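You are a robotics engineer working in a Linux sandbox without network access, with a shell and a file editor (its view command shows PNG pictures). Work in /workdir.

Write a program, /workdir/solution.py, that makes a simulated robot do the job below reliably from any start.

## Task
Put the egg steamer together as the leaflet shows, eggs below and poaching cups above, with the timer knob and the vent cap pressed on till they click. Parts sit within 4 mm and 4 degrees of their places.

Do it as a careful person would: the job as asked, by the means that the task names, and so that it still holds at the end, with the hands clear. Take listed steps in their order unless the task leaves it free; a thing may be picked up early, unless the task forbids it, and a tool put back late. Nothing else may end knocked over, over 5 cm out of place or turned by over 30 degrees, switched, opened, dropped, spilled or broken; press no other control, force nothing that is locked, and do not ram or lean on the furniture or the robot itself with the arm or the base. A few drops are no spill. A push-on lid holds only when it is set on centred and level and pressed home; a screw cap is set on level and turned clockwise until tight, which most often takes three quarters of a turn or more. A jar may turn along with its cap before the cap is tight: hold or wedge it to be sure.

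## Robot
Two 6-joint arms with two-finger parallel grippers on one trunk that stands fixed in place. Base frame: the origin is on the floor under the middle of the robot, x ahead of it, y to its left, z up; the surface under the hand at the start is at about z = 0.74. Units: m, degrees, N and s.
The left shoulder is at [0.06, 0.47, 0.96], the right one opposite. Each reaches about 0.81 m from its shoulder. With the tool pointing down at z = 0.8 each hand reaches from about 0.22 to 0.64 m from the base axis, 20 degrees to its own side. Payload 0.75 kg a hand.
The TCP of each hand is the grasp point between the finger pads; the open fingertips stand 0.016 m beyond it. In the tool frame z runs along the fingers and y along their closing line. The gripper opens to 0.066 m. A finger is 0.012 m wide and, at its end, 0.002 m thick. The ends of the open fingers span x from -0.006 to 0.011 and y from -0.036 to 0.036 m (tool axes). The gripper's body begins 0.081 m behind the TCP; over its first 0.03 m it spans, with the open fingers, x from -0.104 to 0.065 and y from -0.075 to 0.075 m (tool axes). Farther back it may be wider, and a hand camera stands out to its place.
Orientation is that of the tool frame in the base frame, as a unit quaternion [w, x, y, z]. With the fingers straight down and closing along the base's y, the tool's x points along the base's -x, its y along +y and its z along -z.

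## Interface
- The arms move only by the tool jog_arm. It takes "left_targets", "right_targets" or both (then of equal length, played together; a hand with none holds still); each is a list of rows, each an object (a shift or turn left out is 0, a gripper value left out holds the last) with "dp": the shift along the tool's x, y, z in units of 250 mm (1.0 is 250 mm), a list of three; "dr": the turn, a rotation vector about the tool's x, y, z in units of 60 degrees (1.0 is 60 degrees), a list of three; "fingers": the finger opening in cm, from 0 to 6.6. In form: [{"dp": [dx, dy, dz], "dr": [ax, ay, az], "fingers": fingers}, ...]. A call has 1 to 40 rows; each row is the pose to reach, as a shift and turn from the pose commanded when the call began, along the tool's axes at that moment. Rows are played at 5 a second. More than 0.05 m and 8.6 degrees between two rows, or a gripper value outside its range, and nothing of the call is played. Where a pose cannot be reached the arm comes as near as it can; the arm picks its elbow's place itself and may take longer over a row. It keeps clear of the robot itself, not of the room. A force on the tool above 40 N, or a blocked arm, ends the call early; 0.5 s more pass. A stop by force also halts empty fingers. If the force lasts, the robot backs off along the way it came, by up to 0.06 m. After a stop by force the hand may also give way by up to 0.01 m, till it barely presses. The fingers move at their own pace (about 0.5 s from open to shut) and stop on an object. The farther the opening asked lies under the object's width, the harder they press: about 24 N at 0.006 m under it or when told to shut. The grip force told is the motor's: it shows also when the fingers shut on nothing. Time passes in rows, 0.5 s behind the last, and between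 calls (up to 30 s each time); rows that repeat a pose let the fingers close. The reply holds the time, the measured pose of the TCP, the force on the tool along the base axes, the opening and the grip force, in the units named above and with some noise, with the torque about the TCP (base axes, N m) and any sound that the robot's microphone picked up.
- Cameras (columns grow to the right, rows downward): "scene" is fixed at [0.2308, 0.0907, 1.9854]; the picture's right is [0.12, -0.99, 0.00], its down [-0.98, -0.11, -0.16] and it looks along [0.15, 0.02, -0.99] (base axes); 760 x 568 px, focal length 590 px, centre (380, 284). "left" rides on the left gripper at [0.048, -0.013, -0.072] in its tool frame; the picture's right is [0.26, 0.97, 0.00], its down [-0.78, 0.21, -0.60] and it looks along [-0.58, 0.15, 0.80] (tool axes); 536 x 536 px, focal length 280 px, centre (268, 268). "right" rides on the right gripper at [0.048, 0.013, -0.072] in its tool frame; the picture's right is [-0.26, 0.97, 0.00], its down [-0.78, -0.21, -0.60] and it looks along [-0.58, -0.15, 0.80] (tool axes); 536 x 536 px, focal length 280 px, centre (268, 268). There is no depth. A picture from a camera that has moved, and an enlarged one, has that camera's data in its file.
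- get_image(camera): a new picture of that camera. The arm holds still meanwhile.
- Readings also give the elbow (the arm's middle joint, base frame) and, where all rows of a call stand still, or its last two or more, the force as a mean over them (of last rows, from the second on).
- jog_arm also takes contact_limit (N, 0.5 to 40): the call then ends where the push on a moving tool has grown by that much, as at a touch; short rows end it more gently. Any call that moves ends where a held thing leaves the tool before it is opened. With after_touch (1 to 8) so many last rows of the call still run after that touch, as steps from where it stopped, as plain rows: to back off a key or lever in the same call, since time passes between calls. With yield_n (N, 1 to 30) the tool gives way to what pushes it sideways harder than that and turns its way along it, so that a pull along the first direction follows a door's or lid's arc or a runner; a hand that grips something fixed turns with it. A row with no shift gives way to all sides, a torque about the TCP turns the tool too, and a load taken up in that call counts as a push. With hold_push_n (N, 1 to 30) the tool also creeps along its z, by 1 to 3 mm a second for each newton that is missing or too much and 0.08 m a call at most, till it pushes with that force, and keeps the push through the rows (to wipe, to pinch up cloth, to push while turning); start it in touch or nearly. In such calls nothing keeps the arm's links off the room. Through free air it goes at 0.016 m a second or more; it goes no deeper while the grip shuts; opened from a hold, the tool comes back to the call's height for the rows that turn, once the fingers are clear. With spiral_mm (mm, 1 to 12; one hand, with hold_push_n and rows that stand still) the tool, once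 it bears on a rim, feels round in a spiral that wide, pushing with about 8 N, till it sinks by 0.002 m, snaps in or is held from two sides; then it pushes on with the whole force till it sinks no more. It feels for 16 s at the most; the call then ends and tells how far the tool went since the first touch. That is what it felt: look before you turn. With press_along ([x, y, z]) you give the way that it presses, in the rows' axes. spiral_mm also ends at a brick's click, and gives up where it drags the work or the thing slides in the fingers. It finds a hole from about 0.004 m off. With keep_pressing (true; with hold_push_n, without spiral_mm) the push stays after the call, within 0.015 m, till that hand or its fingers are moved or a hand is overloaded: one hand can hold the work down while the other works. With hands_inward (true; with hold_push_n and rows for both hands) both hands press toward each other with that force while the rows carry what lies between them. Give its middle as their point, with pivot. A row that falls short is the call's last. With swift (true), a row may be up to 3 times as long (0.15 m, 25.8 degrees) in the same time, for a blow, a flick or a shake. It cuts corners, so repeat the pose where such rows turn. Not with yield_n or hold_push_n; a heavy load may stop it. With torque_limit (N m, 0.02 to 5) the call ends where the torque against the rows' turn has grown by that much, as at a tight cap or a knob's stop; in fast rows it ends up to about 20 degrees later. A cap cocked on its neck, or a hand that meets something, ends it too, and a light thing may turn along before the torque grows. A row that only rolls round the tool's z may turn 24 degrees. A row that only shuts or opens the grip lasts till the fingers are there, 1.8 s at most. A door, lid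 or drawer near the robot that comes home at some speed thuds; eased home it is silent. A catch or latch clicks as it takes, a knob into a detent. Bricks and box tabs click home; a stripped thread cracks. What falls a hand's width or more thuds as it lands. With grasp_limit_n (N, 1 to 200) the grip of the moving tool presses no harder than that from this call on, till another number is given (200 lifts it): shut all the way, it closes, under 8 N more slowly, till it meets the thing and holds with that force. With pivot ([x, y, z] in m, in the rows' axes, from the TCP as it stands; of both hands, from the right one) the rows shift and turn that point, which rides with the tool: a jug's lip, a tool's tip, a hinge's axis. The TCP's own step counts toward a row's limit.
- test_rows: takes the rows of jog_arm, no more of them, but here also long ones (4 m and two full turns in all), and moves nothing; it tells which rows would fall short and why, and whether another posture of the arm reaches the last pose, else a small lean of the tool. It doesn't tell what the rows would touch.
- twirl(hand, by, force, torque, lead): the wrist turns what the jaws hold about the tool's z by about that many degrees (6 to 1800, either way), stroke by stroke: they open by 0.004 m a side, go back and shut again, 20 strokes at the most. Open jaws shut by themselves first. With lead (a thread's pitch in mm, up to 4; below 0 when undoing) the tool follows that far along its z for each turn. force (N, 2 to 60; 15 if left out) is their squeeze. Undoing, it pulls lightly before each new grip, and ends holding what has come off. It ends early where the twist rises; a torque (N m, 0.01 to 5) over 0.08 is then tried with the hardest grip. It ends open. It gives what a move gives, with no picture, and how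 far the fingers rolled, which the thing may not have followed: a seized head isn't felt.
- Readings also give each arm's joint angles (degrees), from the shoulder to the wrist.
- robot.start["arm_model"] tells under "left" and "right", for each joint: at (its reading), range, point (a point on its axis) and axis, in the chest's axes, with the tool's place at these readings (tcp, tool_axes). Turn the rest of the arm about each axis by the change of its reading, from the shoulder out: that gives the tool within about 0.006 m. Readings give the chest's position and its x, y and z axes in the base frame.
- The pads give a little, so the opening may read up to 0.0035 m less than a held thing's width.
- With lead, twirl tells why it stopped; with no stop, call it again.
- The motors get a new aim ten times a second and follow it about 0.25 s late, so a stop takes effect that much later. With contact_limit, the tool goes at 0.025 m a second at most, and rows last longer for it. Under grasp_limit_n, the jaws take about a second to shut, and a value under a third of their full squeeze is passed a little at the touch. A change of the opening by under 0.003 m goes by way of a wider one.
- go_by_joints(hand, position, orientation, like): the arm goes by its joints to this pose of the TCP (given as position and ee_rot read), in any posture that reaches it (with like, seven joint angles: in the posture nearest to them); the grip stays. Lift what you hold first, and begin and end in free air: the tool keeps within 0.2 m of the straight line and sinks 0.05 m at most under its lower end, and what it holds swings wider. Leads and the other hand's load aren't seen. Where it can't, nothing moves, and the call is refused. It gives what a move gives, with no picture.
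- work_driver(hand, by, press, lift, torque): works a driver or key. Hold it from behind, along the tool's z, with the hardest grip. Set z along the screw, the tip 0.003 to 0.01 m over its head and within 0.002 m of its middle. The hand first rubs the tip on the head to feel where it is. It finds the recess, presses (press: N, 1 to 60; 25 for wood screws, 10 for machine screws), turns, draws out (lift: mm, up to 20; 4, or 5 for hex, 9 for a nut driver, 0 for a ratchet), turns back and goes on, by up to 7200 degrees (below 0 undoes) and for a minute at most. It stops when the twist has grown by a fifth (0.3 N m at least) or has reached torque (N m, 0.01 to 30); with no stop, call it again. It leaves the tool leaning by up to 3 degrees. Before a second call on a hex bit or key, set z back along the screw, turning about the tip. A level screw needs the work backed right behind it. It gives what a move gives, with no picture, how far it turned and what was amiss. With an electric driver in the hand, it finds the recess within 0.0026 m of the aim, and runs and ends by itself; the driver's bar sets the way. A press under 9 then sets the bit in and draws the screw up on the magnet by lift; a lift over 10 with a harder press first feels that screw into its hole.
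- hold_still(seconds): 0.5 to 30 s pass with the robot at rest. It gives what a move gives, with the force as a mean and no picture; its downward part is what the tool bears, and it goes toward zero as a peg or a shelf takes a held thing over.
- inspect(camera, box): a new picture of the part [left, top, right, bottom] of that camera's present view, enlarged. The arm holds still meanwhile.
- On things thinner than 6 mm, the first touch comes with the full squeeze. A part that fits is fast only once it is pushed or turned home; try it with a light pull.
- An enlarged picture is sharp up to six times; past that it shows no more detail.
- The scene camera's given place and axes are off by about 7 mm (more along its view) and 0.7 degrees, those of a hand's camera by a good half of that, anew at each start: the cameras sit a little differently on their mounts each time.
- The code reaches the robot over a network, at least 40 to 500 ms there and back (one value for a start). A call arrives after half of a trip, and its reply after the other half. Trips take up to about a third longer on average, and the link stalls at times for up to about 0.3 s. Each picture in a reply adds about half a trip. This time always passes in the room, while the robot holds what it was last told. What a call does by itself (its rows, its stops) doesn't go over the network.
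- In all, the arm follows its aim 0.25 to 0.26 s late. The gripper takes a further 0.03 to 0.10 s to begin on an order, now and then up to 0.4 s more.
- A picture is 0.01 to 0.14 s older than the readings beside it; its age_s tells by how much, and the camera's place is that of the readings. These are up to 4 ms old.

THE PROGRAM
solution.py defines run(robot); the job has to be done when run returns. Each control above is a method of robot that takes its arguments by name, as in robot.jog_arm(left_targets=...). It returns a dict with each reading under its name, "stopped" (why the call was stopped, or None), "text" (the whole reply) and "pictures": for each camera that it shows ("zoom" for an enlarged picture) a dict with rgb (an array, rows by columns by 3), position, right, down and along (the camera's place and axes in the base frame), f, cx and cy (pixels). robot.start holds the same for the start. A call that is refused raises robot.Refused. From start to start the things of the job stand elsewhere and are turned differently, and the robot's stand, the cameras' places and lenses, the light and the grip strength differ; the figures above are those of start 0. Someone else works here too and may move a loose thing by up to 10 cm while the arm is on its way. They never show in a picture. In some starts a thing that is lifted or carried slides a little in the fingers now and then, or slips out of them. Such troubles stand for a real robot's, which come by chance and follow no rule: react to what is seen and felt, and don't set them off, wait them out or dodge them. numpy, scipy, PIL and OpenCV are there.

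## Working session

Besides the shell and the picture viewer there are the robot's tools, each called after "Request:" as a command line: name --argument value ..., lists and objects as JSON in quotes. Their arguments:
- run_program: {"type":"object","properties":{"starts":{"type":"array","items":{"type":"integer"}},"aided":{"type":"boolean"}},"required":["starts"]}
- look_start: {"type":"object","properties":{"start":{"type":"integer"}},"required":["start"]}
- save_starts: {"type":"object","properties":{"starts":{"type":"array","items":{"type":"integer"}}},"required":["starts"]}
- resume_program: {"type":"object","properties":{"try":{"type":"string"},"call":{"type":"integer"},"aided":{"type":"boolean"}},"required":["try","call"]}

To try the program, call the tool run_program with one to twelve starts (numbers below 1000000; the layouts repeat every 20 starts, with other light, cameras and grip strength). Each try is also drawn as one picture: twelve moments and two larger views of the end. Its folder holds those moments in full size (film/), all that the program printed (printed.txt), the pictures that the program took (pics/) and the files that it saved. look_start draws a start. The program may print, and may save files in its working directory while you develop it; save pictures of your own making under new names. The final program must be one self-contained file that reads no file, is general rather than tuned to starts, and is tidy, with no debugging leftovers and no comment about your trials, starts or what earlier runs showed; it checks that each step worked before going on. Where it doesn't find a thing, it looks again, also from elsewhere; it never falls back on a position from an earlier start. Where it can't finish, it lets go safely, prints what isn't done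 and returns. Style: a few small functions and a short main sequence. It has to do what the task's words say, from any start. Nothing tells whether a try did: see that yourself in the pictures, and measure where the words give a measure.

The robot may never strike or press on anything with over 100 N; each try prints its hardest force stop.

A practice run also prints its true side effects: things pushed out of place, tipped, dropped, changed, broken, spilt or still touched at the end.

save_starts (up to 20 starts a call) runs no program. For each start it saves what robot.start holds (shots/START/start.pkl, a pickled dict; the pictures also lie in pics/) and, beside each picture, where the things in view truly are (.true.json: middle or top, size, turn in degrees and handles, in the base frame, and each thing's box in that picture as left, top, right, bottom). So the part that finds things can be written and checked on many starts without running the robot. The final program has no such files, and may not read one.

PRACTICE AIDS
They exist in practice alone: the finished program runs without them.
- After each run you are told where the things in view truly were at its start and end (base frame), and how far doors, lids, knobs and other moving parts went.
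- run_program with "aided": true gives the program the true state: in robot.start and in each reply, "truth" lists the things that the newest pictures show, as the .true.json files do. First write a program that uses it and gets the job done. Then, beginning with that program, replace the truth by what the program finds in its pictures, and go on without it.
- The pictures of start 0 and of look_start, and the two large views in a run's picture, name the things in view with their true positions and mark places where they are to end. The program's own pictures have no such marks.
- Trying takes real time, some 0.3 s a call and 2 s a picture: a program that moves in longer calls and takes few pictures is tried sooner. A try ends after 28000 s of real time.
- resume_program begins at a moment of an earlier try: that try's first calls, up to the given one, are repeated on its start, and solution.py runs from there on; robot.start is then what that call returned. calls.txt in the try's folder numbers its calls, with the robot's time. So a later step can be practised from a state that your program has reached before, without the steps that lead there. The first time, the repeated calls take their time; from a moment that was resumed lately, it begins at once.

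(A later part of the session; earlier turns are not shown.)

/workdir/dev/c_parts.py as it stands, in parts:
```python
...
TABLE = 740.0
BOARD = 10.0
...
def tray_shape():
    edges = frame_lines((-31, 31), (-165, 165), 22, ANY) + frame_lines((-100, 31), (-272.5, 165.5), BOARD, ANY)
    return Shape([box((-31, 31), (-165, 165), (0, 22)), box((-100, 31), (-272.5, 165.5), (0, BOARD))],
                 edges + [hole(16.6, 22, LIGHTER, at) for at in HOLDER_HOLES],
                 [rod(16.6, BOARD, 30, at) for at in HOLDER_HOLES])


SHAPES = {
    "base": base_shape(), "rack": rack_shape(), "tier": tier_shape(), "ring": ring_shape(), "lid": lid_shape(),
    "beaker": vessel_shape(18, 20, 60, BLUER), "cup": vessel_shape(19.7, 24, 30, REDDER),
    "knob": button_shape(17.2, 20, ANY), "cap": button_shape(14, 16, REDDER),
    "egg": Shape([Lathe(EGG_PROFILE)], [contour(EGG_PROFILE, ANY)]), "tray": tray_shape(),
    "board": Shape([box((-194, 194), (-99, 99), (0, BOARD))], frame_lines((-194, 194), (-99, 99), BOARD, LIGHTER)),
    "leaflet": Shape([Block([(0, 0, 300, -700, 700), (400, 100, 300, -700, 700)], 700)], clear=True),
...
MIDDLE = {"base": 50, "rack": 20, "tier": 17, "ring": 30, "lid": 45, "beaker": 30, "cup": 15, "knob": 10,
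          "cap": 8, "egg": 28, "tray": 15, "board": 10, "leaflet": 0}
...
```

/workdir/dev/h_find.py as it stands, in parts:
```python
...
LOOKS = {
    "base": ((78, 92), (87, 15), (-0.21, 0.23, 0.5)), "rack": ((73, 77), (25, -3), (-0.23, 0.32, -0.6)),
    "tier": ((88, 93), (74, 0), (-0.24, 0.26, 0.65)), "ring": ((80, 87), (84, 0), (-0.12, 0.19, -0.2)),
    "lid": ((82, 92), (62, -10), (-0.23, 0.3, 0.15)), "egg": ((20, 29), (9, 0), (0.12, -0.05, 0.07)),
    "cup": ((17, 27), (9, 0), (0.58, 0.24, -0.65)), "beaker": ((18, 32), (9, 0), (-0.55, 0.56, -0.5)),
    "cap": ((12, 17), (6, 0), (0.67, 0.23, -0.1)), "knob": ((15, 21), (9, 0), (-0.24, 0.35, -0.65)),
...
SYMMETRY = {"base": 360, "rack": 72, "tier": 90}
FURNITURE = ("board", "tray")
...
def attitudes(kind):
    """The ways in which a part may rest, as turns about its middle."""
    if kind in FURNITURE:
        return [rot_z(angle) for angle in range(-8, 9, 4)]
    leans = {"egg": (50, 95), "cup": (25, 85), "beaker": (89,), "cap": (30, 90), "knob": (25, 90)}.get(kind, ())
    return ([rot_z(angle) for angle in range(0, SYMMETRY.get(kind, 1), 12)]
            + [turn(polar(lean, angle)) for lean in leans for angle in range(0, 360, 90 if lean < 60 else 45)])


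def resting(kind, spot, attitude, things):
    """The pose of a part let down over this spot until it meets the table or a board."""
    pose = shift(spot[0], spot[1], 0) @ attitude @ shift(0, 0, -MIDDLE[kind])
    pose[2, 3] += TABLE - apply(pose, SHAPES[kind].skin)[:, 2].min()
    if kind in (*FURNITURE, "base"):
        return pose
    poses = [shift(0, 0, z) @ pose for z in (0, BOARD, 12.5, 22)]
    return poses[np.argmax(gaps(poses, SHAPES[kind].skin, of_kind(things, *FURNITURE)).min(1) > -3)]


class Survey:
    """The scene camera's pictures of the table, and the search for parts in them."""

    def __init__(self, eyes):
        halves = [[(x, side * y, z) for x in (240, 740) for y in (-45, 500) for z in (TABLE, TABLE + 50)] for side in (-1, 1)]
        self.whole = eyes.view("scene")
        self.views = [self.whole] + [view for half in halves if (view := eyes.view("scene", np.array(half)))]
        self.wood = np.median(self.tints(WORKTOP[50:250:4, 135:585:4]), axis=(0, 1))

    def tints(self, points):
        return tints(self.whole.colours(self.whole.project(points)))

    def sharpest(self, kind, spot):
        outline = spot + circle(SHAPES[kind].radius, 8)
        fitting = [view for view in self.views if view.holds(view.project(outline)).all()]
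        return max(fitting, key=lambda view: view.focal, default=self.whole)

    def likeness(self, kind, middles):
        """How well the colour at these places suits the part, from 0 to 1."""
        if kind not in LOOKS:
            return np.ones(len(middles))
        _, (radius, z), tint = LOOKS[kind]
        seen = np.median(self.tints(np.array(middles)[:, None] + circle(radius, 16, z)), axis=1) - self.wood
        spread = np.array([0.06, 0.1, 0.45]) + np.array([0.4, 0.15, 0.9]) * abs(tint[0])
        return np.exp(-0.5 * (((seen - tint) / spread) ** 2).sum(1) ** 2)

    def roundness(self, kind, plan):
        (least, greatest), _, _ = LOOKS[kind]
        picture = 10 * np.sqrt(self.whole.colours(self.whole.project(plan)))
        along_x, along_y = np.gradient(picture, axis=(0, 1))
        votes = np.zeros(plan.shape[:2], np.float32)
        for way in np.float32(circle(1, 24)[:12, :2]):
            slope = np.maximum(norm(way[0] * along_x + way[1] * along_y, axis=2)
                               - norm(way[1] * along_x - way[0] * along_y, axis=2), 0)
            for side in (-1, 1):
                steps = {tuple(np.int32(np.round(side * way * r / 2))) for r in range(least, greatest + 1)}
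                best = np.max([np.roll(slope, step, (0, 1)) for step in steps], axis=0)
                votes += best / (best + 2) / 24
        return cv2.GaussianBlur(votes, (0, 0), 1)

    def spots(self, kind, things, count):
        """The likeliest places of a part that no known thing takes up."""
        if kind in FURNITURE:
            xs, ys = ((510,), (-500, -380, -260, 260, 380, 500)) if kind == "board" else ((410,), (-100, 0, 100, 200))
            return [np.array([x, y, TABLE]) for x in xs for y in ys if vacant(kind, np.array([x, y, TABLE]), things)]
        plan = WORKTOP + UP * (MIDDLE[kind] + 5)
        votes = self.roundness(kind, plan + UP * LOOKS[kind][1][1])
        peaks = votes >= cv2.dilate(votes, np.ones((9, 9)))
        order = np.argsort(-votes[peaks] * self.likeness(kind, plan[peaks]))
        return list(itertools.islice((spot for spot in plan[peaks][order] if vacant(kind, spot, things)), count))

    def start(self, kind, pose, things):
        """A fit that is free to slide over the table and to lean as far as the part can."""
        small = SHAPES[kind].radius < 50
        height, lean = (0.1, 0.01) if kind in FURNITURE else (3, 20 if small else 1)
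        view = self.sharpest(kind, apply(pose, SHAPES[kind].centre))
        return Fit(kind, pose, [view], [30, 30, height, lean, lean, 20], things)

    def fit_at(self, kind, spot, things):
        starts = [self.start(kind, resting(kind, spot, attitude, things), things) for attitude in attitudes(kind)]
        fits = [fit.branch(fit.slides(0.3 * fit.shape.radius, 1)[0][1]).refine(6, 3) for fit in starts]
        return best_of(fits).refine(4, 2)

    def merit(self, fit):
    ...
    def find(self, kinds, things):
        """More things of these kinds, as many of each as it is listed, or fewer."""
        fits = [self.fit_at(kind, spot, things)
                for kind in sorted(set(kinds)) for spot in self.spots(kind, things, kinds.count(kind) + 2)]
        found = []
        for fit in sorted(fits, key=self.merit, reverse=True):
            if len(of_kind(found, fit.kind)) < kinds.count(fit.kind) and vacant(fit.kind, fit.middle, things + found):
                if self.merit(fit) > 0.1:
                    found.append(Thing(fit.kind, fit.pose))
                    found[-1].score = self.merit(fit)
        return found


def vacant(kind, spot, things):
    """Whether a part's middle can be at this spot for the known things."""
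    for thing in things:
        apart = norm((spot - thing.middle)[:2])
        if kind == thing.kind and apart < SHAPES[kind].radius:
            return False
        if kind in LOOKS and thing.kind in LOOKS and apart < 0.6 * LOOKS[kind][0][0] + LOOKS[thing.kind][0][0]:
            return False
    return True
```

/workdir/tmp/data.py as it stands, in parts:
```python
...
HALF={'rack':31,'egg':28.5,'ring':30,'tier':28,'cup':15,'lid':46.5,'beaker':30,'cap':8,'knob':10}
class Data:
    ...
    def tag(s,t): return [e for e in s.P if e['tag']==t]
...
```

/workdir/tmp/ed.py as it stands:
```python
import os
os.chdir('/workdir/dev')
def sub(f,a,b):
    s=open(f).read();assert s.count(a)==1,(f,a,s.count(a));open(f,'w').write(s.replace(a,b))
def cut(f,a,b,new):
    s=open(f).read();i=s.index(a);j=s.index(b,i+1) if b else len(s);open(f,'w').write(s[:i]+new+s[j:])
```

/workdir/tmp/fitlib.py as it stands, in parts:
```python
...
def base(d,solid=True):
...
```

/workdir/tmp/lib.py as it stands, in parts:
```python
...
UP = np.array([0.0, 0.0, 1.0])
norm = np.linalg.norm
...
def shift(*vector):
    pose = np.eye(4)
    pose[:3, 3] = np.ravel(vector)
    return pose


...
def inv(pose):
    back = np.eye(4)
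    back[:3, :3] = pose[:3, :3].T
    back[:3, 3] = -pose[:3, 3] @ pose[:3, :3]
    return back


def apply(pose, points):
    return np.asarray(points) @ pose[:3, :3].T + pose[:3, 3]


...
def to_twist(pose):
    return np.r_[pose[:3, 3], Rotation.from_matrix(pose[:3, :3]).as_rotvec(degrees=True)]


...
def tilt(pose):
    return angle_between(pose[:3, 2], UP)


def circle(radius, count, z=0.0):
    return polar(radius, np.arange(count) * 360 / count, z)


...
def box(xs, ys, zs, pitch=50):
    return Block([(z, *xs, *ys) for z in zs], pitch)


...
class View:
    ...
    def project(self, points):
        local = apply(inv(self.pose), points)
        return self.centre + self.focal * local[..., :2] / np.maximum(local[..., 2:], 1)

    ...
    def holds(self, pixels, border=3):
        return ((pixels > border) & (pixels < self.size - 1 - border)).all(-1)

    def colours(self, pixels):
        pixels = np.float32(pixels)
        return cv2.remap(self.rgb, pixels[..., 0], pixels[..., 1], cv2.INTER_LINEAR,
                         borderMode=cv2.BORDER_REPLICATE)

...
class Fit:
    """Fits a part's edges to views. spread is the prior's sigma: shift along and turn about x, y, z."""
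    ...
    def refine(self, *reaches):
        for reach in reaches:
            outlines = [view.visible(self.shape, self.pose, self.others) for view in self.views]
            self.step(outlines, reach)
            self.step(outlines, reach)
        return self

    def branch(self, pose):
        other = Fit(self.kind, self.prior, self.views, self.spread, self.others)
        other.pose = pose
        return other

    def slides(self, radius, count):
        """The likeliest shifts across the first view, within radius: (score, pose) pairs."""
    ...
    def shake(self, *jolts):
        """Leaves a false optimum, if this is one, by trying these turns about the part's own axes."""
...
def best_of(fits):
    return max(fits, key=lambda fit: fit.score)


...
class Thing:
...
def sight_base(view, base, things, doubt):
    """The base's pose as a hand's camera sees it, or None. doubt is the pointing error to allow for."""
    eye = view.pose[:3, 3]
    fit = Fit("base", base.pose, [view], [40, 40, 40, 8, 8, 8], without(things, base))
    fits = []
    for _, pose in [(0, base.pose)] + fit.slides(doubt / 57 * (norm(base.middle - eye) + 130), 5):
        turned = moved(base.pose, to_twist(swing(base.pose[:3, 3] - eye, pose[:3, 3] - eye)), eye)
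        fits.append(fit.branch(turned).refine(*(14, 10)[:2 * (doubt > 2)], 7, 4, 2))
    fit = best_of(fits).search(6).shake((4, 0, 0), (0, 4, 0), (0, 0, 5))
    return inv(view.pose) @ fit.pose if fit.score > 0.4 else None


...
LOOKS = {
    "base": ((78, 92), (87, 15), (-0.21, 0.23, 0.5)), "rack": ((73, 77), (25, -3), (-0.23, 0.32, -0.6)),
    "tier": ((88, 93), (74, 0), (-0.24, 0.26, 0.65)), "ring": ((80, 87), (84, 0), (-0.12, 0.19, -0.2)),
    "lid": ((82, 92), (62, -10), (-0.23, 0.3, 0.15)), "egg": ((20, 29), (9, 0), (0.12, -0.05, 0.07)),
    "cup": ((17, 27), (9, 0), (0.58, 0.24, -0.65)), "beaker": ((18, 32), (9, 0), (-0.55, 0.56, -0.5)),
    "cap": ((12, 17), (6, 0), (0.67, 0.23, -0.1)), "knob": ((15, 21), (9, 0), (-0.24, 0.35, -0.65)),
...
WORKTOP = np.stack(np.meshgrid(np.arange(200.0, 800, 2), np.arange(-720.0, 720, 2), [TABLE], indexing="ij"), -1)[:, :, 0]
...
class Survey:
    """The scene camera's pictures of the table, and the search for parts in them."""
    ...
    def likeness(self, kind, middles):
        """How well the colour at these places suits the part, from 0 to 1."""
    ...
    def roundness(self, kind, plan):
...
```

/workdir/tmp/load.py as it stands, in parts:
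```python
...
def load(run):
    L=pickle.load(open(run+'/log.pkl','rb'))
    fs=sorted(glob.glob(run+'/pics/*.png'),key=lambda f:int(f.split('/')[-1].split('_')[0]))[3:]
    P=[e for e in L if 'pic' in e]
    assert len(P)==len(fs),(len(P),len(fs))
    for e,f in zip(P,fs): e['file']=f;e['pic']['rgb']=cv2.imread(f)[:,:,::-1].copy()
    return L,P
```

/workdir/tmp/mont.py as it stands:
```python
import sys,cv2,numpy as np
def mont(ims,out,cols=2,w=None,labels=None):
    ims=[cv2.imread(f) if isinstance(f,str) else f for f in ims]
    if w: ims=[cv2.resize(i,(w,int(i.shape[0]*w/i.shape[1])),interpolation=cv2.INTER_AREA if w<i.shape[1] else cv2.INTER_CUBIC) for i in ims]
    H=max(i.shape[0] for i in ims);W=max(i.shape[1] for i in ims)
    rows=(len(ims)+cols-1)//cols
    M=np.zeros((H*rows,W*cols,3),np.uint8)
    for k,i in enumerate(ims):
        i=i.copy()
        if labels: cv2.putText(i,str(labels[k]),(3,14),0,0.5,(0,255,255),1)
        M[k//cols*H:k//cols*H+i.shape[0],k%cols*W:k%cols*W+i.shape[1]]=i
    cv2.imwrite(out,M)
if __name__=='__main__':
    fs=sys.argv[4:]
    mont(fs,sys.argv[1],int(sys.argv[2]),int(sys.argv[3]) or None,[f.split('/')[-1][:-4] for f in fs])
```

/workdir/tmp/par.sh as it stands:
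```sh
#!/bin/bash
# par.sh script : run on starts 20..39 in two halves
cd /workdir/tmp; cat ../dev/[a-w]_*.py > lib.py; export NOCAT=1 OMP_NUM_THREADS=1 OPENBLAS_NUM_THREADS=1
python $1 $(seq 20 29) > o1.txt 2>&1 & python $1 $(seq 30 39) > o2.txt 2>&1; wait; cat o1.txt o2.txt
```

```bash
cd /workdir/tmp; cat > v4.py <<'E'
from data import *
class FE:
    def __init__(s,d): s.d=d
    def view(s,c,p=None): return s.d.view(s.d.tag('whole')[0]) if p is None else None
ims=[]
for a in sys.argv[1:]:
    n,kind=a.split(':');d=Data(int(n));S=Survey(FE(d))
    plan=WORKTOP+UP*(MIDDLE[kind]+5);R=S.roundness(kind,plan+UP*LOOKS[kind][1][1]);L=np.array([S.likeness(kind,row) for row in plan])
    for M in(R/R.max(),L):
        im=cv2.cvtColor(np.uint8(255*M),cv2.COLOR_GRAY2BGR)
        for t in d.truth:
            if t['kind']==kind: cv2.circle(im,(int(t['c'][1]+720)//2,int(t['c'][0]-200)//2),14,(0,255,0))
        ims.append(im[::-1,::-1])
mont(ims,'a.png',2,720)
E
rm a.png; python v4.py 20:egg 32:egg 20:ring 35:tier
```

```text
(no output)
```

View /workdir/tmp/a.png

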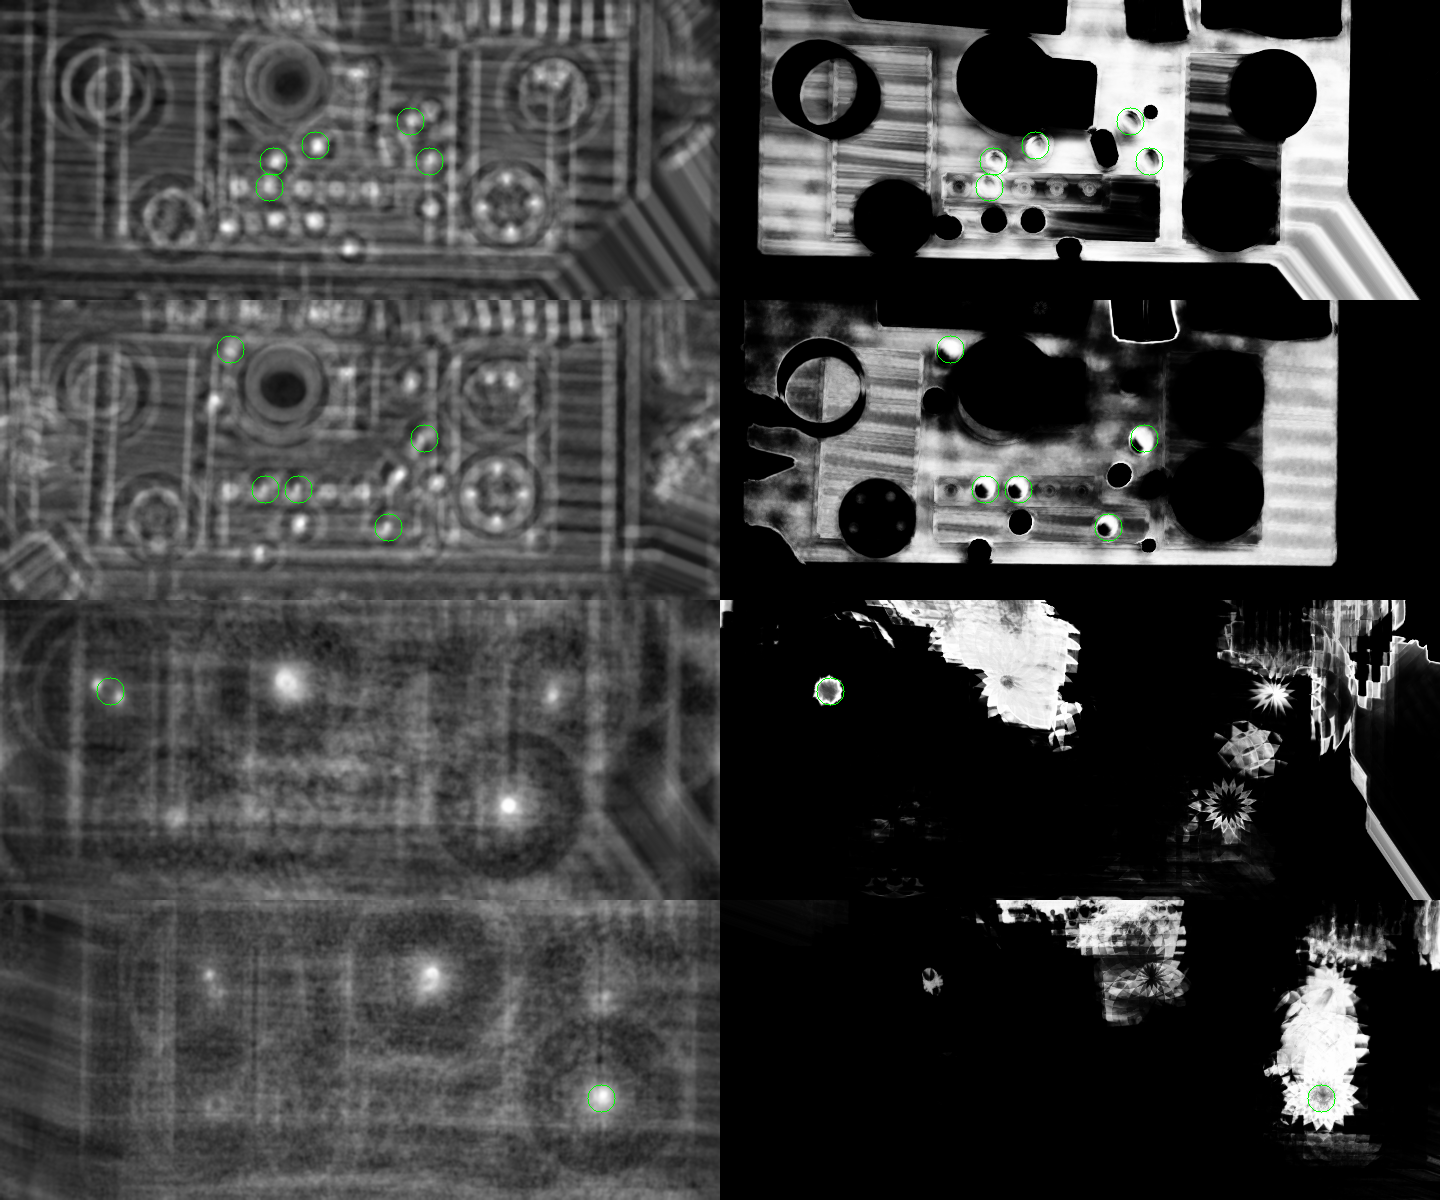

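```bash
cd /workdir/tmp; cat > e1.py <<'E'
from ed import *
f='h_find.py'
sub(f,'(-0.12, 0.19, -0.2)','(-0.16, 0.23, -0.2)')
sub(f,'"egg": ((20, 29), (9, 0), (0.12, -0.05, 0.07))','"egg": ((20, 29), (14, 0), (0.13, -0.05, 0.05))')
sub(f,'return np.exp(-0.5 * (((seen - tint) / spread) ** 2).sum(1) ** 2)','return 1 / (1 + (((seen - tint) / spread) ** 2).sum(1) ** 2 / 6)')
sub(f,'kinds.count(kind) + 2)]','2 * kinds.count(kind) + 1)]')
sub(f,'SYMMETRY.get(kind, 1), 12)','SYMMETRY.get(kind, 1), 9)')
sub(f,'''        fits = [fit.branch(fit.slides(0.3 * fit.shape.radius, 1)[0][1]).refine(6, 3) for fit in starts]
        return best_of(fits).refine(4, 2)
''','''        fits = []
        for fit in starts:
            fits.append(fit.branch(fit.slides(0.3 * fit.shape.radius, 1)[0][1]).refine(7, 3))
            if kind in SYMMETRY and fits[-1].score < 0.2:
                break
        return best_of([fit.refine(6, 4, 2) for fit in sorted(fits, key=lambda fit: fit.score)[-3:]])
''')
sub(f,'height, lean = (0.1, 0.01) if kind in FURNITURE else (3, 20 if small else 1)','height, lean = (0.1, 0.01) if kind in FURNITURE else (1.5, 20) if small else (3, 2)')
E
python e1.py; NEXT=1 ./par.sh t1.py
```

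```text
20 tray: 60 [] board: 58 44 [] base: 50(65!) [16] tier: 74 [15] rack: 15(19!) [16] lid: 58(5!) [17] ring: 30 [10] cup: 47 43 39 33 [22] beaker: 60 [46] cap: 49 [] knob: 73 [41] egg: 65 62 60 42 25(49!) [24] 19
21 tray: 69 [] board: 73 43 [] base: 71 [17] tier: 76 [17] rack: 18(29!) [12] lid: 71 [15] ring: 21(6!) [17] cup: 54 49 38 31 [18] beaker: 35 [22] cap: 67 [] knob: 64 [25] egg: 66 65 59 58 55 [23] 16
22 tray: 75 [] board: 59 41 [] base: 74 [17] tier: 75 [10] rack: 15(16!) [14] lid: 51 [19] ring: MISSING [33] cup: 53 47 46 38 [16] beaker: 34 [22] cap: 66 [14] knob: 70 [31] egg: 65 63 61 60 57 [28] 16
23 tray: 54 [] board: 63 53 [11] base: 72 [18] tier: 75 [12] rack: 17(12!) [12] lid: 62 [18] ring: MISSING [27] cup: 52 49 41 34 [21] beaker: 43(9!) [20] cap: 55 [22] knob: 63 [45] egg: 57 46 44 42 42 [27] 16
24 tray: 58 [] board: 49 48 [] base: 67 [17] tier: 74 [12] rack: 52 [38] lid: 61 [14] ring: MISSING [28] cup: 35 32(7!) 31(5!) 29(6!) [16] beaker: 42(8!) [23] cap: 65 [] knob: 75 [] egg: 67 63 60 48 46 [27] 16
25 tray: 55 [] board: 69 58 [] base: 74 [17] tier: 76 [] rack: 54 [10] lid: 70 [10] ring: MISSING [] cup: 52 49 40(5!) 33 [21] beaker: 37 [23] cap: 70 [12] knob: 69 [50] egg: 61 58 55 48 41 [23] 17
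26 tray: 64 [] board: 55 48 [] base: 67 [12] tier: 70 [10] rack: 13(10!) [] lid: 59 [17] ring: 27 [] cup: 39 33 28 23(6!) [21] beaker: 33 [22] cap: 69 [] knob: 76 [28] egg: 60 59 58 56 55 [22] 16
27 tray: 62 [] board: 57 53 [] base: 67 [15] tier: 73 [] rack: 47 [12] lid: 23 [12] ring: MISSING [] cup: 44 41 40 33 [18] beaker: 48 [16] cap: 70 [] knob: 69(5!) [35] egg: 52 50 47 37 36 [26] 16
28 tray: 61 [] board: 52 42 [] base: 70 [12] tier: 77 [10] rack: 18(10!) [11] lid: MISSING [72] ring: MISSING [23] cup: 45 42 42 33 [14] beaker: 23(25!) [] cap: 55 [] knob: 70(311!) [61] egg: 68 63 53 28(72!) 24 [22] 15
29 tray: 59 [] board: 59 43 [] base: 78 [14] tier: 77 [10] rack: 51 [17] lid: 58 [15] ring: MISSING [30] cup: 44 40 40 35 [30] beaker: 50 [25] cap: 54 [] knob: 62 [36] egg: 68 68 65 55 55 [27] 16
[1.8 6.3 7.7]
30 tray: 68 [] board: 72 56 [] base: 68 [] tier: 80 [10] rack: 15(13!) [12] lid: 76 [14] ring: MISSING [41] cup: 44 41 40 29 [19] beaker: 26(14!) [] cap: 71 [13] knob: 66 [] egg: 68 67 66 60 49 [29] 17
31 tray: 65 [] board: 62 58 [] base: 54(61!) [15] tier: 78 [] rack: 56 [11] lid: 58 [16] ring: MISSING [] cup: 47 38 37 37 [11] beaker: 41 [13] cap: 73 [11] knob: 70 [37] egg: 60 56 53 47 39 [29] 17
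32 tray: 59 [] board: 62 56 [] base: 67 [12] tier: 74 [11] rack: 13(10!) [] lid: MISSING [64] ring: MISSING [] cup: 39 38 35 MISSING [] beaker: 20 [22] cap: 60 [29] knob: 69(201!) [61] egg: 57 53 29(78!) 24(66!) 22(127!) [20] 18
33 tray: 62 [18] board: 56 47 [43] base: 69 [13] tier: 73 [] rack: 19(14!) [11] lid: 63 [10] ring: MISSING [27] cup: 50 44(5!) 42 38 [21] beaker: 37 [17] cap: 74 [] knob: 72(7!) [51] egg: 62 52 48 41 35 [23] 16
34 tray: 49 [] board: 56 48 [] base: 55 [13] tier: 74 [11] rack: 12(25!) [] lid: 70 [15] ring: 31 [] cup: 47 44 41 33 [22] beaker: 47 [17] cap: 75 [15] knob: 69 [24] egg: 68 59 53 51 48 [26] 16
35 tray: 55 [15] board: 50 46 [16] base: 54(60!) [14] tier: 55 [12] rack: 24(5!) [] lid: 49(8!) [16] ring: 36 [] cup: 48 45 41(7!) 31(7!) [29] beaker: 41 [] cap: 48 [11] knob: 63 [46] egg: 67 59 57 47 42 [30] 16
36 tray: 57 [] board: 63 47 [] base: 74 [15] tier: 79 [] rack: 55 [12] lid: 58 [15] ring: MISSING [28] cup: 44 38(6!) 37 34 [20] beaker: 43(11!) [12] cap: 48 [14] knob: 72 [35] egg: 67 65 65 61 60 [29] 17
37 tray: 73 [] board: 55 51 [] base: 74 [13] tier: 75 [10] rack: 22 [] lid: 70 [14] ring: MISSING [] cup: 48 46 44 39 [18] beaker: 37(21!) [] cap: 70 [11] knob: 64 [23] egg: 60 54 53 49 45 [24] 17
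38 tray: 73 [] board: 71 51 [] base: 72 [13] tier: 68 [10] rack: 17(16!) [15] lid: 62 [15] ring: MISSING [27] cup: 48 45 41 30 [22] beaker: 43 [21] cap: 71 [13] knob: 70 [32] egg: 66 64 60 57 43 [25] 16
39 tray: 66 [] board: 71 62 [] base: 72 [16] tier: 75 [11] rack: 28(6!) [11] lid: 70 [14] ring: MISSING [35] cup: 46 43 41 33 [19] beaker: 42(8!) [17] cap: 71 [] knob: 66 [24] egg: 66 57 56 56 50 [23] 16
[1.8 6.5 7.9]
```

```bash
cd /workdir/tmp; cat > e1.py <<'E'
from ed import *
f='h_find.py'
cut(f,'class Survey','def vacant','''class Survey:
    """A camera's picture of the table, and the places in it where a part may be."""

    def __init__(self, view):
        self.view = view
        samples = WORKTOP[50:250:4, 135:585:4]
        self.wood = np.median(self.tints(samples)[view.holds(view.project(samples))], axis=0)

    def tints(self, points):
        return tints(self.view.colours(self.view.project(points)))

    def likeness(self, kind, middles):
        """How well the colour at these places suits the part, from 0 to 1."""
        if kind not in LOOKS:
            return np.ones(len(middles))
        _, (radius, z), tint = LOOKS[kind]
        seen = np.median(self.tints(np.array(middles)[:, None] + circle(radius, 16, z)), axis=1) - self.wood
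        spread = np.array([0.06, 0.1, 0.45]) + np.array([0.4, 0.15, 0.9]) * abs(tint[0])
        return 1 / (1 + (((seen - tint) / spread) ** 2).sum(1) ** 2 / 6)

    def roundness(self, kind, plan):
        """For each point of a level plan, how much of an outline of the part's size runs round it."""
        (least, greatest), _, _ = LOOKS[kind]
        picture = cv2.GaussianBlur(self.tints(plan) * np.float32([200, 100, 40]), (0, 0), 0.8)
        along_x, along_y = np.gradient(picture, axis=(0, 1))
        votes = np.zeros(plan.shape[:2], np.float32)
        for way in np.float32(circle(1, 24)[:12, :2]):
            slope = np.maximum(norm(way[0] * along_x + way[1] * along_y, axis=2)
                               - norm(way[1] * along_x - way[0] * along_y, axis=2), 0)
            for side in (-1, 1):
                steps = {tuple(np.int32(np.round(side * way * r / 2))) for r in range(least, greatest + 1)}
                best = np.max([np.roll(slope, step, (0, 1)) for step in steps], axis=0)
                votes += np.log(0.1 + best ** 2 / (best ** 2 + 10)) / 24
        return np.exp(2 * cv2.GaussianBlur(votes, (0, 0), 1)) * self.view.holds(self.view.project(plan))

    def spots(self, kind):
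        """The places where the part may be, the likeliest first."""
        if kind in FURNITURE:
            return [np.array([x, y, TABLE]) for x in (400, 520) for y in range(-500, 501, 125)]
        plan = WORKTOP + UP * (MIDDLE[kind] + 5)
        votes = self.roundness(kind, plan + UP * LOOKS[kind][1][1])
        peaks = (votes > 0) & (votes >= cv2.dilate(votes, np.ones((15, 15))))
        return plan[peaks][np.argsort(-votes[peaks] * self.likeness(kind, plan[peaks]))]


''')
E
python e1.py; cat > t2.py <<'E'
from data import *
KN=pickle.load(open('knobs.pkl','rb'))
for n in map(int,sys.argv[1:]):
    d=Data(n);S=Survey(d.view(d.tag('whole')[0]));things=[];s='';SP={}
    for kind in ['base','tier','rack','lid','ring','beaker','cup','cap','knob','egg']:
        cs=[t['c']+UP*(MIDDLE[kind]-HALF[kind]) if kind!='base' else d.base.middle for t in d.truth if t['kind']==kind] if kind!='knob' else [KN[n]]
        sp=np.array([p for p in S.spots(kind)[:80] if vacant(kind,p,things)])
        D=norm((sp[:,None]-np.array(cs))[...,:2],axis=2);near=D<max(18,.3*SHAPES[kind].radius);r=np.where(near.any(0),near.argmax(0),-1)
        s+=f' {kind}:'+','.join(map(str,sorted(r)))+'/%d'%max(D[k,i] for i,k in enumerate(r))
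        SP[kind]=sp[r]
        things+=[Thing(kind,shift(c-UP*MIDDLE[kind])) for c in cs]
    print(n,s);pickle.dump(SP,open(f'spots{n}.pkl','wb'))
E
./par.sh t2.py
```

```text
20  base:1/0 tier:0/3 rack:0/2 lid:0/0 ring:1/21 beaker:0/2 cup:0,1,2,3/8 cap:0/0 knob:0/2 egg:0,1,2,3,4/6
21  base:1/2 tier:0/3 rack:0/3 lid:0/3 ring:0/18 beaker:0/7 cup:0,1,2,3/5 cap:0/2 knob:0/6 egg:0,1,2,3,4/5
22  base:1/7 tier:0/2 rack:0/2 lid:0/4 ring:0/19 beaker:0/3 cup:0,1,2,3/6 cap:0/1 knob:0/2 egg:0,1,2,3,4/5
23  base:1/2 tier:0/0 rack:0/0 lid:0/3 ring:0/19 beaker:0/3 cup:0,1,2,3/6 cap:0/2 knob:0/2 egg:0,1,2,3,4/5
24  base:1/5 tier:0/2 rack:0/2 lid:0/8 ring:0/21 beaker:0/11 cup:0,1,2,4/7 cap:0/4 knob:0/4 egg:0,1,2,3,4/5
25  base:1/3 tier:0/2 rack:0/2 lid:0/2 ring:0/20 beaker:0/1 cup:0,1,2,3/4 cap:0/1 knob:0/2 egg:0,1,2,3,4/6
26  base:1/2 tier:0/3 rack:0/4 lid:0/8 ring:0/18 beaker:0/5 cup:0,1,2,3/5 cap:0/2 knob:0/7 egg:0,1,2,3,4/8
27  base:1/9 tier:0/2 rack:0/1 lid:0/13 ring:0/16 beaker:0/14 cup:0,1,2,3/5 cap:0/3 knob:0/6 egg:0,1,2,3,4/10
28  base:1/11 tier:0/1 rack:0/1 lid:0/6 ring:0/21 beaker:0/11 cup:0,1,2,3/6 cap:0/1 knob:0/4 egg:0,1,2,3,4/5
29  base:1/4 tier:0/0 rack:0/1 lid:0/5 ring:0/18 beaker:0/6 cup:0,1,2,3/3 cap:0/1 knob:0/4 egg:0,1,2,3,4/4
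30  base:1/3 tier:0/2 rack:0/1 lid:0/2 ring:0/20 beaker:0/8 cup:0,1,2,3/6 cap:0/2 knob:0/4 egg:0,1,2,3,4/4
31  base:1/14 tier:0/1 rack:0/3 lid:0/9 ring:0/19 beaker:0/9 cup:0,1,2,3/4 cap:0/3 knob:0/8 egg:0,1,2,3,4/3
32  base:1/13 tier:0/0 rack:0/4 lid:0/10 ring:0/10 beaker:0/14 cup:0,1,2,4/3 cap:0/2 knob:0/11 egg:0,1,2,3,4/9
33  base:1/9 tier:0/2 rack:0/0 lid:0/6 ring:0/8 beaker:0/14 cup:0,1,2,3/4 cap:0/1 knob:0/7 egg:0,1,2,3,4/3
34  base:1/4 tier:0/1 rack:0/1 lid:0/3 ring:0/18 beaker:0/5 cup:0,1,2,3/5 cap:0/0 knob:0/2 egg:0,1,2,3,4/2
35  base:0/3 tier:0/6 rack:0/2 lid:0/6 ring:0/20 beaker:-1/354 cup:0,1,2,3/11 cap:0/1 knob:0/10 egg:0,1,2,3,4/4
36  base:1/16 tier:0/1 rack:0/1 lid:0/9 ring:0/17 beaker:0/9 cup:0,1,2,3/4 cap:0/0 knob:0/4 egg:0,1,2,3,4/6
37  base:1/10 tier:0/2 rack:0/1 lid:0/2 ring:0/18 beaker:0/6 cup:0,1,2,3/3 cap:0/2 knob:0/2 egg:0,1,2,3,4/6
38  base:1/2 tier:0/1 rack:0/1 lid:0/2 ring:0/24 beaker:0/2 cup:0,1,2,3/5 cap:0/1 knob:0/6 egg:0,1,2,3,4/5
39  base:1/4 tier:0/3 rack:0/0 lid:0/6 ring:0/24 beaker:0/7 cup:0,1,2,3/3 cap:0/2 knob:0/8 egg:0,1,2,3,4/8
```

```bash
cd /workdir/tmp; cat > e1.py <<'E'
from ed import *
f='h_find.py'
sub(f,'"beaker": ((18, 32), (9, 0)','"beaker": ((18, 32), (9, 15)')
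open(f,'a').write('''def identify(kind, spot, views, things, radius):
    """The best fit of a part within radius of a spot, whichever way it rests."""
    spread = [30, 30, 0.1, 0.01, 0.01, 20] if kind in FURNITURE else [20, 20, 6, 20, 20, 20]
    fits = [Fit(kind, resting(kind, spot, attitude, things), views, spread, things) for attitude in attitudes(kind)]
    if radius:
        fits = [fit.branch(pose) for fit in fits for _, pose in fit.slides(radius, 3 if fit is fits[0] else 1)]
    fits = sorted((fit.refine(10, 5) for fit in fits), key=lambda fit: fit.score)
    best = best_of([fit.refine(8, 5, 3, 2) for fit in fits[-4:]])
    if radius and kind in SYMMETRY:
        return identify(kind, best.middle, views, things, 0)
    if kind in FURNITURE:
        return best
    jolt = 500 / SHAPES[kind].radius
    return best.shake((jolt, 0, 0), (0, jolt, 0), *[(180, 0, 0)] * (kind in ("egg", "beaker") and tilt(best.pose) > 60))


''')
E
python e1.py; cat > t3.py <<'E'
from data import *
for n in map(int,sys.argv[1:]):
    d=Data(n);W=d.view(d.tag('whole')[0]);SP=pickle.load(open(f'spots{n}.pkl','rb'));t0=time.time()
    things=[Thing(k,p) for k,p in pickle.load(open(f'found{n}.pkl','rb')) if k in FURNITURE]
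    f=identify('base',SP['base'][0],[d.view(d.tag('base')[0])],things,25);s='base %d %s'%(100*f.score,to_twist(inv(d.base.pose)@f.pose)[[0,1,5]]);things.append(d.base)
    for kind in ['tier','rack','lid','ring','beaker','cup','cap','egg']:
        s+=f' {kind}:'
        for t,spot in zip([t for t in d.truth if t['kind']==kind],SP[kind]):
            V=[d.view(e) for e in d.tag('part') if e['of']['centre']==t['centre']]
            for v in V: v.slack=np.eye(3)
            f=identify(kind,spot,V,things,25);things.append(Thing(kind,f.pose))
            e=apply(f.pose,f.shape.centre)-t['c'];et=tilt(f.pose)-t['tilt'];s+=' %d'%(100*f.score)
            if norm(e)>5 or abs(et)>4: s+='(%s %d/%d)'%(e.round(),et,t['tilt'])
    print(n,s,round(time.time()-t0),flush=True)
    pickle.dump([(t.kind,t.pose) for t in things],open(f'fine{n}.pkl','wb'))
E
./par.sh t2.py >/dev/null; ./par.sh t3.py
```

```text
Traceback (most recent call last):
  File "/workdir/tmp/t3.py", line 11, in <module>
    f=identify(kind,spot,V,things,25);things.append(Thing(kind,f.pose))
  File "/workdir/tmp/lib.py", line 1140, in identify
    return best.shake((jolt, 0, 0), (0, jolt, 0), *[(180, 0, 0)] * (kind in ("egg", "beaker") and tilt(best.pose) > 60))
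                                                   ~~~~~~~~~~~~~~^~~~~~~~~~~~~~~~~~~~~~~~~~~~~~~~~~~~~~~~~~~~~~~~~~~~~~
TypeError: can't multiply sequence by non-int of type 'numpy.bool'
Traceback (most recent call last):
  File "/workdir/tmp/t3.py", line 11, in <module>
    f=identify(kind,spot,V,things,25);things.append(Thing(kind,f.pose))
  File "/workdir/tmp/lib.py", line 1140, in identify
    return best.shake((jolt, 0, 0), (0, jolt, 0), *[(180, 0, 0)] * (kind in ("egg", "beaker") and tilt(best.pose) > 60))
                                                   ~~~~~~~~~~~~~~^~~~~~~~~~~~~~~~~~~~~~~~~~~~~~~~~~~~~~~~~~~~~~~~~~~~~~
TypeError: can't multiply sequence by non-int of type 'numpy.bool'
```

```bash
cd /workdir/tmp; cat > e1.py <<'E'
from ed import *
f='h_find.py'
sub(f,'''    return best.shake((jolt, 0, 0), (0, jolt, 0), *[(180, 0, 0)] * (kind in ("egg", "beaker") and tilt(best.pose) > 60))
''','''    if kind == "egg" or tilt(best.pose) > 60:
        best = best.shake((180, 0, 0))
    return best.shake((jolt, 0, 0), (0, jolt, 0))
''')
E
python e1.py; ./par.sh t3.py
```

```text
20 base 53 [ -0.   -0.  140.6] tier: 73 rack: 29([ 1.  4. -5.] 0/0) lid: 25([ 5.  0. -8.] 0/0) ring: 17 beaker: 31 cup: 17([-2. -3.  3.] 6/0) 31([19. -6.  7.] 85/0) 33([19. -0. 10.] 85/0) 32 cap: 24([ 1.  0. -0.] 28/0) egg: 58 46 62 57 55 33
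21 base 74 [ 0.  0. -0.] tier: 76 rack: 21 lid: 27([ 4. -0. -8.] 1/0) ring: 15 beaker: 16([  1.  -2. -10.] 0/0) cup: 36 20 16([ 4. -1.  5.] 21/0) 19([  1.  -1. -10.] 0/0) cap: 26([  2.   1. -10.] 6/0) egg: 57 56 56 50 59 30
22 base 75 [ 0.  0. -0.] tier: 76 rack: 16([ 1.  4. -5.] 0/0) lid: 27([ 2. -1. -9.] 1/0) ring: 11([ 1.  3. -7.] 0/0) beaker: 25([-0. -1. -9.] 0/0) cup: 12([2. 1. 4.] 82/0) 22([ 0.  6. -4.] 22/0) 22([  1.   1. -11.] 1/0) 25 cap: 64 egg: 57 57 58 57 55 27
23 base 75 [-0.  0. -0.] tier: 77 rack: 38([ 1.  6. -6.] 0/0) lid: 29([ 2.  1. -7.] 0/0) ring: 18 beaker: 33 cup: 41 25([  1.   4. -10.] 1/0) 25([ 0.  0. -9.] 1/0) 31 cap: 45 egg: 19([-10.  -2.   1.] -15/105) 49 47 58 55 31
24 base 60 [   0.1    0.3 -109.9] tier: 76 rack: 24([ 4.  1. -6.] 0/0) lid: 38 ring: 17([ 4.  2. -3.] 0/0) beaker: 15([  2.  -2. -11.] 0/0) cup: 30 31 25 13([4. 1. 6.] 22/0) cap: 42 egg: 60 59 54 57 55 32
25 base 75 [-0.  0. -0.] tier: 54 rack: 39([ 2.  3. -3.] 0/0) lid: 28([ 1. -0. -8.] 1/0) ring: 8([ 3.  4. -6.] 2/0) beaker: 30([ 1. -0. -9.] 0/0) cup: 24([ 1.  2. -9.] -3/6) 27([  2.   0. -10.] 1/0) 29([  1.   1. -10.] 0/0) 29([  1.   1. -10.] 1/0) cap: 45 egg: 45 48 42 37 46 29
26 base 66 [ -0.3   0.1 156.4] tier: 71 rack: 24([ 5.  3. -6.] 0/0) lid: 29([-3. -2. -7.] 1/0) ring: 13 beaker: 20([-4. 11. -9.] 1/0) cup: 12([-4.  9. -8.] -25/27) 26 35([32.  4.  7.] 84/0) 26 cap: 60 egg: 61 38 51 44 56 27
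27 base 72 [ 0.  0. -0.] tier: 73 rack: 27 lid: 30 ring: 26 beaker: 27([  2.  -3. -10.] 0/0) cup: 32 21([  1.   1. -11.] 1/0) 24([  3.  -0. -10.] 3/0) 24([  1.  -1. -10.] 1/0) cap: 65 egg: 31([1. 2. 2.] 11/89) 40 60 49 32([-2.  3.  5.] -39/83) 28
28 base 73 [ 0.  0. -0.] tier: 72 rack: 16([ 4. -5. -1.] -7/8) lid: 27([ 3. -1. -7.] 1/0) ring: 13([ 3.  2. -4.] 0/0) beaker: 40 cup: 19([  3.   2. -10.] 0/2) 21([  1.   1. -10.] 1/0) 23([  2.   0. -10.] 1/0) 25 cap: 64 egg: 52 51 52 53 58 27
29 base 77 [-0.  0. -0.] tier: 71 rack: 25([ 0.  4. -5.] 0/0) lid: 29([ 2. -0. -7.] 1/0) ring: 11([ 2.  3. -9.] 0/0) beaker: 22([-12.  11.  -9.] 92/0) cup: 16([5. 1. 6.] 19/0) 41 19([-1.  4.  4.] 10/0) 25([  1.   0. -12.] 1/0) cap: 42 egg: 54 52 52 55 59 27
30 base 75 [-0.  0. -0.] tier: 78 rack: 28([ 4.  3. -6.] 0/0) lid: 29([ 2. -1. -8.] 1/0) ring: 16([ 3.  3. -5.] 0/0) beaker: 28([  1.   0. -10.] 0/0) cup: 25([  3.   3. -10.] 1/0) 23([  2.   2. -11.] 0/0) 15([  2.   3. -11.] 0/0) 21 cap: 45 egg: 56 64 60 60 64 30
31 base 63 [   0.1    0.1 -120. ] tier: 77 rack: 26([ 5.  3. -6.] 0/0) lid: 26([-1. -3. -9.] 1/0) ring: 12([ 7.  1. -8.] 0/0) beaker: 16([  0.  -1. -10.] 0/0) cup: 20 18([  3.   0. -11.] 1/0) 31 16([-3. -1.  7.] 23/0) cap: 68 egg: 47 57 59 54 56 29
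32 base 72 [ 0.  0. -0.] tier: 69 rack: 34 lid: 32([-1. -2. -6.] 1/0) ring: 21 beaker: 13([  2.  -2. -11.] 0/0) cup: 11([-2.  0. -2.] -32/56) 32 13([-1. -1.  7.] 22/0) 12([-3.  5.  7.] 21/0) cap: 62 egg: 55 47 54 57 48 28
33 base 70 [ 0.  0. -0.] tier: 74 rack: 32([ 2.  1. -5.] 0/0) lid: 28([ 2. -3. -7.] 1/0) ring: 19([ 3. -0. -8.] 0/0) beaker: 18([ 2. -4. -9.] 0/0) cup: 40 34 23([  2.  -1. -10.] 3/0) 23([  1.  -2. -10.] 2/0) cap: 33 egg: 52 56 50 54 57 28
34 base 58 [ -0.1  -0.3 -94.6] tier: 79 rack: 25([ 2.  2. -6.] 0/0) lid: 28([ 1. -1. -9.] 1/0) ring: 17 beaker: 35 cup: 29([  2.   0. -10.] 1/0) 19([  1.   1. -10.] 2/0) 16 18([  3.  -1. -11.] 0/0) cap: 28([ 1. -1. -9.] 18/0) egg: 64 49 50 54 62 32
35 base 58 [-0.1 -0.1 66.9] tier: 73 rack: 24([ 1. -1. -5.] 0/0) lid: 25([ 6. -3. -7.] 0/0) ring: 16 beaker: 26([ 5. -1. -2.] 0/0) cup: 14([ 2. -1.  6.] 27/0) 13([ 3. -1.  6.] 25/0) 38 18([ 1. -4.  3.] 23/0) cap: 60 egg: 50 60 58 63 54 27
36 base 74 [ 0.  0. -0.] tier: 80 rack: 27([ 1.  3. -6.] 0/0) lid: 27 ring: 20 beaker: 17([ -2.  -9. -12.] 93/0) cup: 47 47 18([  2.  -4. -10.] 19/0) 28 cap: 45 egg: 51 57 63 58 57 29
37 base 75 [ 0.  0. -0.] tier: 76 rack: 30([ 2.  3. -5.] 0/0) lid: 29([ 1. -0. -8.] 1/0) ring: 12([ 3.  4. -8.] 0/0) beaker: 30([  1.  -2. -10.] 0/0) cup: 39 38 28([20.  2.  6.] 84/0) 29([20.  1.  6.] 84/0) cap: 55 egg: 62 50 55 59 38 29
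38 base 75 [ 0.  0. -0.] tier: 74 rack: 31([ 2.  4. -6.] 0/0) lid: 30([ 2.  0. -8.] 1/0) ring: 22 beaker: 37 cup: 17 36([20.  3.  9.] 83/0) 22([  1.   0. -11.] 1/0) 23([  2.   2. -10.] 0/0) cap: 47 egg: 58 61 58 62 47 28
39 base 75 [ 0.  0. -0.] tier: 77 rack: 30([ 2.  3. -5.] 0/0) lid: 31([ 3. -0. -8.] 1/0) ring: 8([ 3.  5. -6.] 0/0) beaker: 14([ -3. -13. -11.] 89/0) cup: 23([  2.   2. -10.] 1/0) 26 26([  2.   0. -10.] 1/0) 21([  2.  -0. -10.] 1/0) cap: 31([-1.  1.  0.] 62/0) egg: 51 65 53 54 56 27
```

```bash
cd /workdir/tmp; cat > e1.py <<'E'
from ed import *
f='h_find.py'
sub(f,'"base": ((78, 92)','"base": ((86, 92)')
sub(f,'SYMMETRY.get(kind, 1), 9)','SYMMETRY.get(kind, 1), 6 if kind == "base" else 12)')
sub(f,'''    if radius:
''','''    if kind not in SYMMETRY:
''')
sub(f,'''    if radius and kind in SYMMETRY:
        return identify(kind, best.middle, views, things, 0)
''','')
sub(f,'''    pose = shift(spot[0], spot[1], 0) @ attitude @ shift(0, 0, -MIDDLE[kind])
    pose[2, 3] += TABLE - apply(pose, SHAPES[kind].skin)[:, 2].min()
    if kind in (*FURNITURE, "base"):
        return pose
''','''    pose = shift(spot[0], spot[1], TABLE) @ attitude
    if kind in (*FURNITURE, "base"):
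        return pose
    pose = pose @ shift(0, 0, -MIDDLE[kind])
    pose[2, 3] += TABLE - apply(pose, SHAPES[kind].skin)[:, 2].min()
''')
f='c_parts.py'
sub(f,'(-165, 165), (0, 22)), box((-100, 31), (-272.5, 165.5), (0, BOARD))','(-165, 165), (-22, 22)), box((-100, 31), (-272.5, 165.5), (-22, BOARD))')
sub(f,'(-99, 99), (0, BOARD))]','(-99, 99), (-22, BOARD))]')
E
python e1.py; ./par.sh t2.py | cut -c1-90 | awk '{print $2,$7}' | tr '\n' ' '; ./par.sh t3.py
```

```text
base:1/3 beaker:0/5 base:1/4 beaker:0/5 base:1/6 beaker:0/2 base:1/0 beaker:0/1 base:1/7 beaker:0/5 base:1/5 beaker:0/1 base:1/2 beaker:0/1 base:1/8 beaker:0/8 base:1/4 beaker:0/3 base:1/6 beaker:0/4 base:1/4 beaker:0/4 base:1/4 beaker:0/2 base:1/3 beaker:0/8 base:1/8 beaker:0/7 base:1/0 beaker:0/3 base:0/2 beaker:0/10 base:1/3 beaker:0/4 base:1/5 beaker:0/4 base:1/2 beaker:0/1 base:1/4 beaker:0/3 20 base 73 [ 0. -0. -0.] tier: 73 rack: 14([-1.  1. -6.] 11/0) lid: 43 ring: 26 beaker: 31 cup: 41 31([19. -6.  7.] 85/0) 41 32 cap: 24([ 1.  0. -0.] 28/0) egg: 58 46 62 57 55 25
21 base 74 [ 0.  0. -0.] tier: 76 rack: 45 lid: 47 ring: 24 beaker: 28 cup: 36 20 27 35 cap: 63 egg: 57 56 56 50 59 23
22 base 75 [ 0.  0. -0.] tier: 76 rack: 28([ 0.  3. -6.] 0/0) lid: 42 ring: 23 beaker: 37 cup: 29 42 28 25 cap: 64 egg: 57 58 58 57 55 21
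23 base 75 [-0.  0. -0.] tier: 77 rack: 14 lid: 43 ring: 24 beaker: 33 cup: 41 40 35 31 cap: 45 egg: 19([-10.  -2.   1.] -15/105) 49 47 58 55 23
24 base 18 [  6.4   6.4 -15.2] tier: 76 rack: 25([ 3. -0. -6.] 0/0) lid: 44 ring: 27 beaker: 39 cup: 30 31 25 42 cap: 42 egg: 60 59 54 57 55 20
25 base 60 [-0.3  0.5 98.5] tier: 54 rack: 26([ 1.  3. -6.] 1/0) lid: 32 ring: 22 beaker: 41 cup: 40 40 39 35 cap: 45 egg: 45 48 42 37 46 22
26 base 74 [-0.  0. -0.] tier: 71 rack: 14([ 4.  2. -6.] 0/0) lid: 35 ring: 23 beaker: 30 cup: 12([-4.  9. -8.] -25/27) 26 35([32.  4.  7.] 84/0) 21 cap: 60 egg: 61 38 53 44 56 19
27 base 19 [   2.4    0.1 -123. ] tier: 73 rack: 41 lid: 36 ring: 27 beaker: 43 cup: 32 32 39 36 cap: 65 egg: 31([1. 2. 2.] 11/89) 27([0. 2. 1.] 4/89) 60 49 32([-2.  3.  5.] -39/83) 20
28 base 73 [ 0.  0. -0.] tier: 72 rack: 15([-0. -4. -1.] -7/8) lid: 44 ring: 23 beaker: 40 cup: 31 23 24 25 cap: 64 egg: 51 51 52 53 58 21
29 base 60 [ -0.1   0.1 -74.5] tier: 71 rack: 11([-1.  2. -6.] 0/0) lid: 45 ring: 24 beaker: 38 cup: 31 41 34 39 cap: 42 egg: 54 52 52 55 59 20
30 base 75 [-0.  0. -0.] tier: 78 rack: 15([ 1. -2. -6.] 10/0) lid: 48 ring: 27 beaker: 39 cup: 37 27 21 17([-10.   1.   3.] -26/30) cap: 45 egg: 56 64 60 60 64 24
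31 base 72 [ 0.  0. -0.] tier: 77 rack: 25([ 3.  3. -6.] 0/0) lid: 43 ring: 24 beaker: 30 cup: 20 28 31 26 cap: 68 egg: 47 57 59 54 56 21
32 base 72 [-0. -0.  0.] tier: 69 rack: 33 lid: 45 ring: 21 beaker: 28 cup: 11([-2.  0. -2.] -32/56) 32 35 17 cap: 62 egg: 55 47 54 57 48 22
33 base 11 [  -8.4   -1.3 -120.3] tier: 74 rack: 26 lid: 42 ring: 27 beaker: 41 cup: 40 34 34 35 cap: 33 egg: 52 56 50 54 57 22
34 base 76 [ 0. -0.  0.] tier: 79 rack: 25([ 1.  2. -6.] 0/0) lid: 45 ring: 28 beaker: 35 cup: 39 38 16 30 cap: 61 egg: 64 49 50 54 62 20
35 base 76 [0. 0. 0.] tier: 73 rack: 21([-2. -1. -5.] 0/0) lid: 45 ring: 28 beaker: 26([ 5. -1. -2.] 0/0) cup: 35 35 38 21 cap: 60 egg: 50 60 58 63 54 19
36 base 74 [ 0.  0. -0.] tier: 80 rack: 27([ 1.  3. -6.] 0/0) lid: 44 ring: 28 beaker: 31 cup: 47 47 36 37 cap: 48 egg: 51 57 63 58 57 21
37 base 75 [ 0.  0. -0.] tier: 76 rack: 26([ 0.  3. -6.] 0/0) lid: 47 ring: 28 beaker: 39 cup: 39 38 37 29([20.  2.  6.] 84/0) cap: 55 egg: 62 51 55 57 38 21
38 base 75 [ 0.  0. -0.] tier: 74 rack: 12 lid: 48 ring: 23 beaker: 37 cup: 17 36([20.  3.  9.] 83/0) 34 38 cap: 47 egg: 58 61 58 62 47 22
39 base 75 [ 0.  0. -0.] tier: 77 rack: 12([ 0.  0. -7.] 0/0) lid: 47 ring: 25 beaker: 34 cup: 29 26 28 28 cap: 31([-1.  1.  0.] 62/0) egg: 51 65 53 54 56 20
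```

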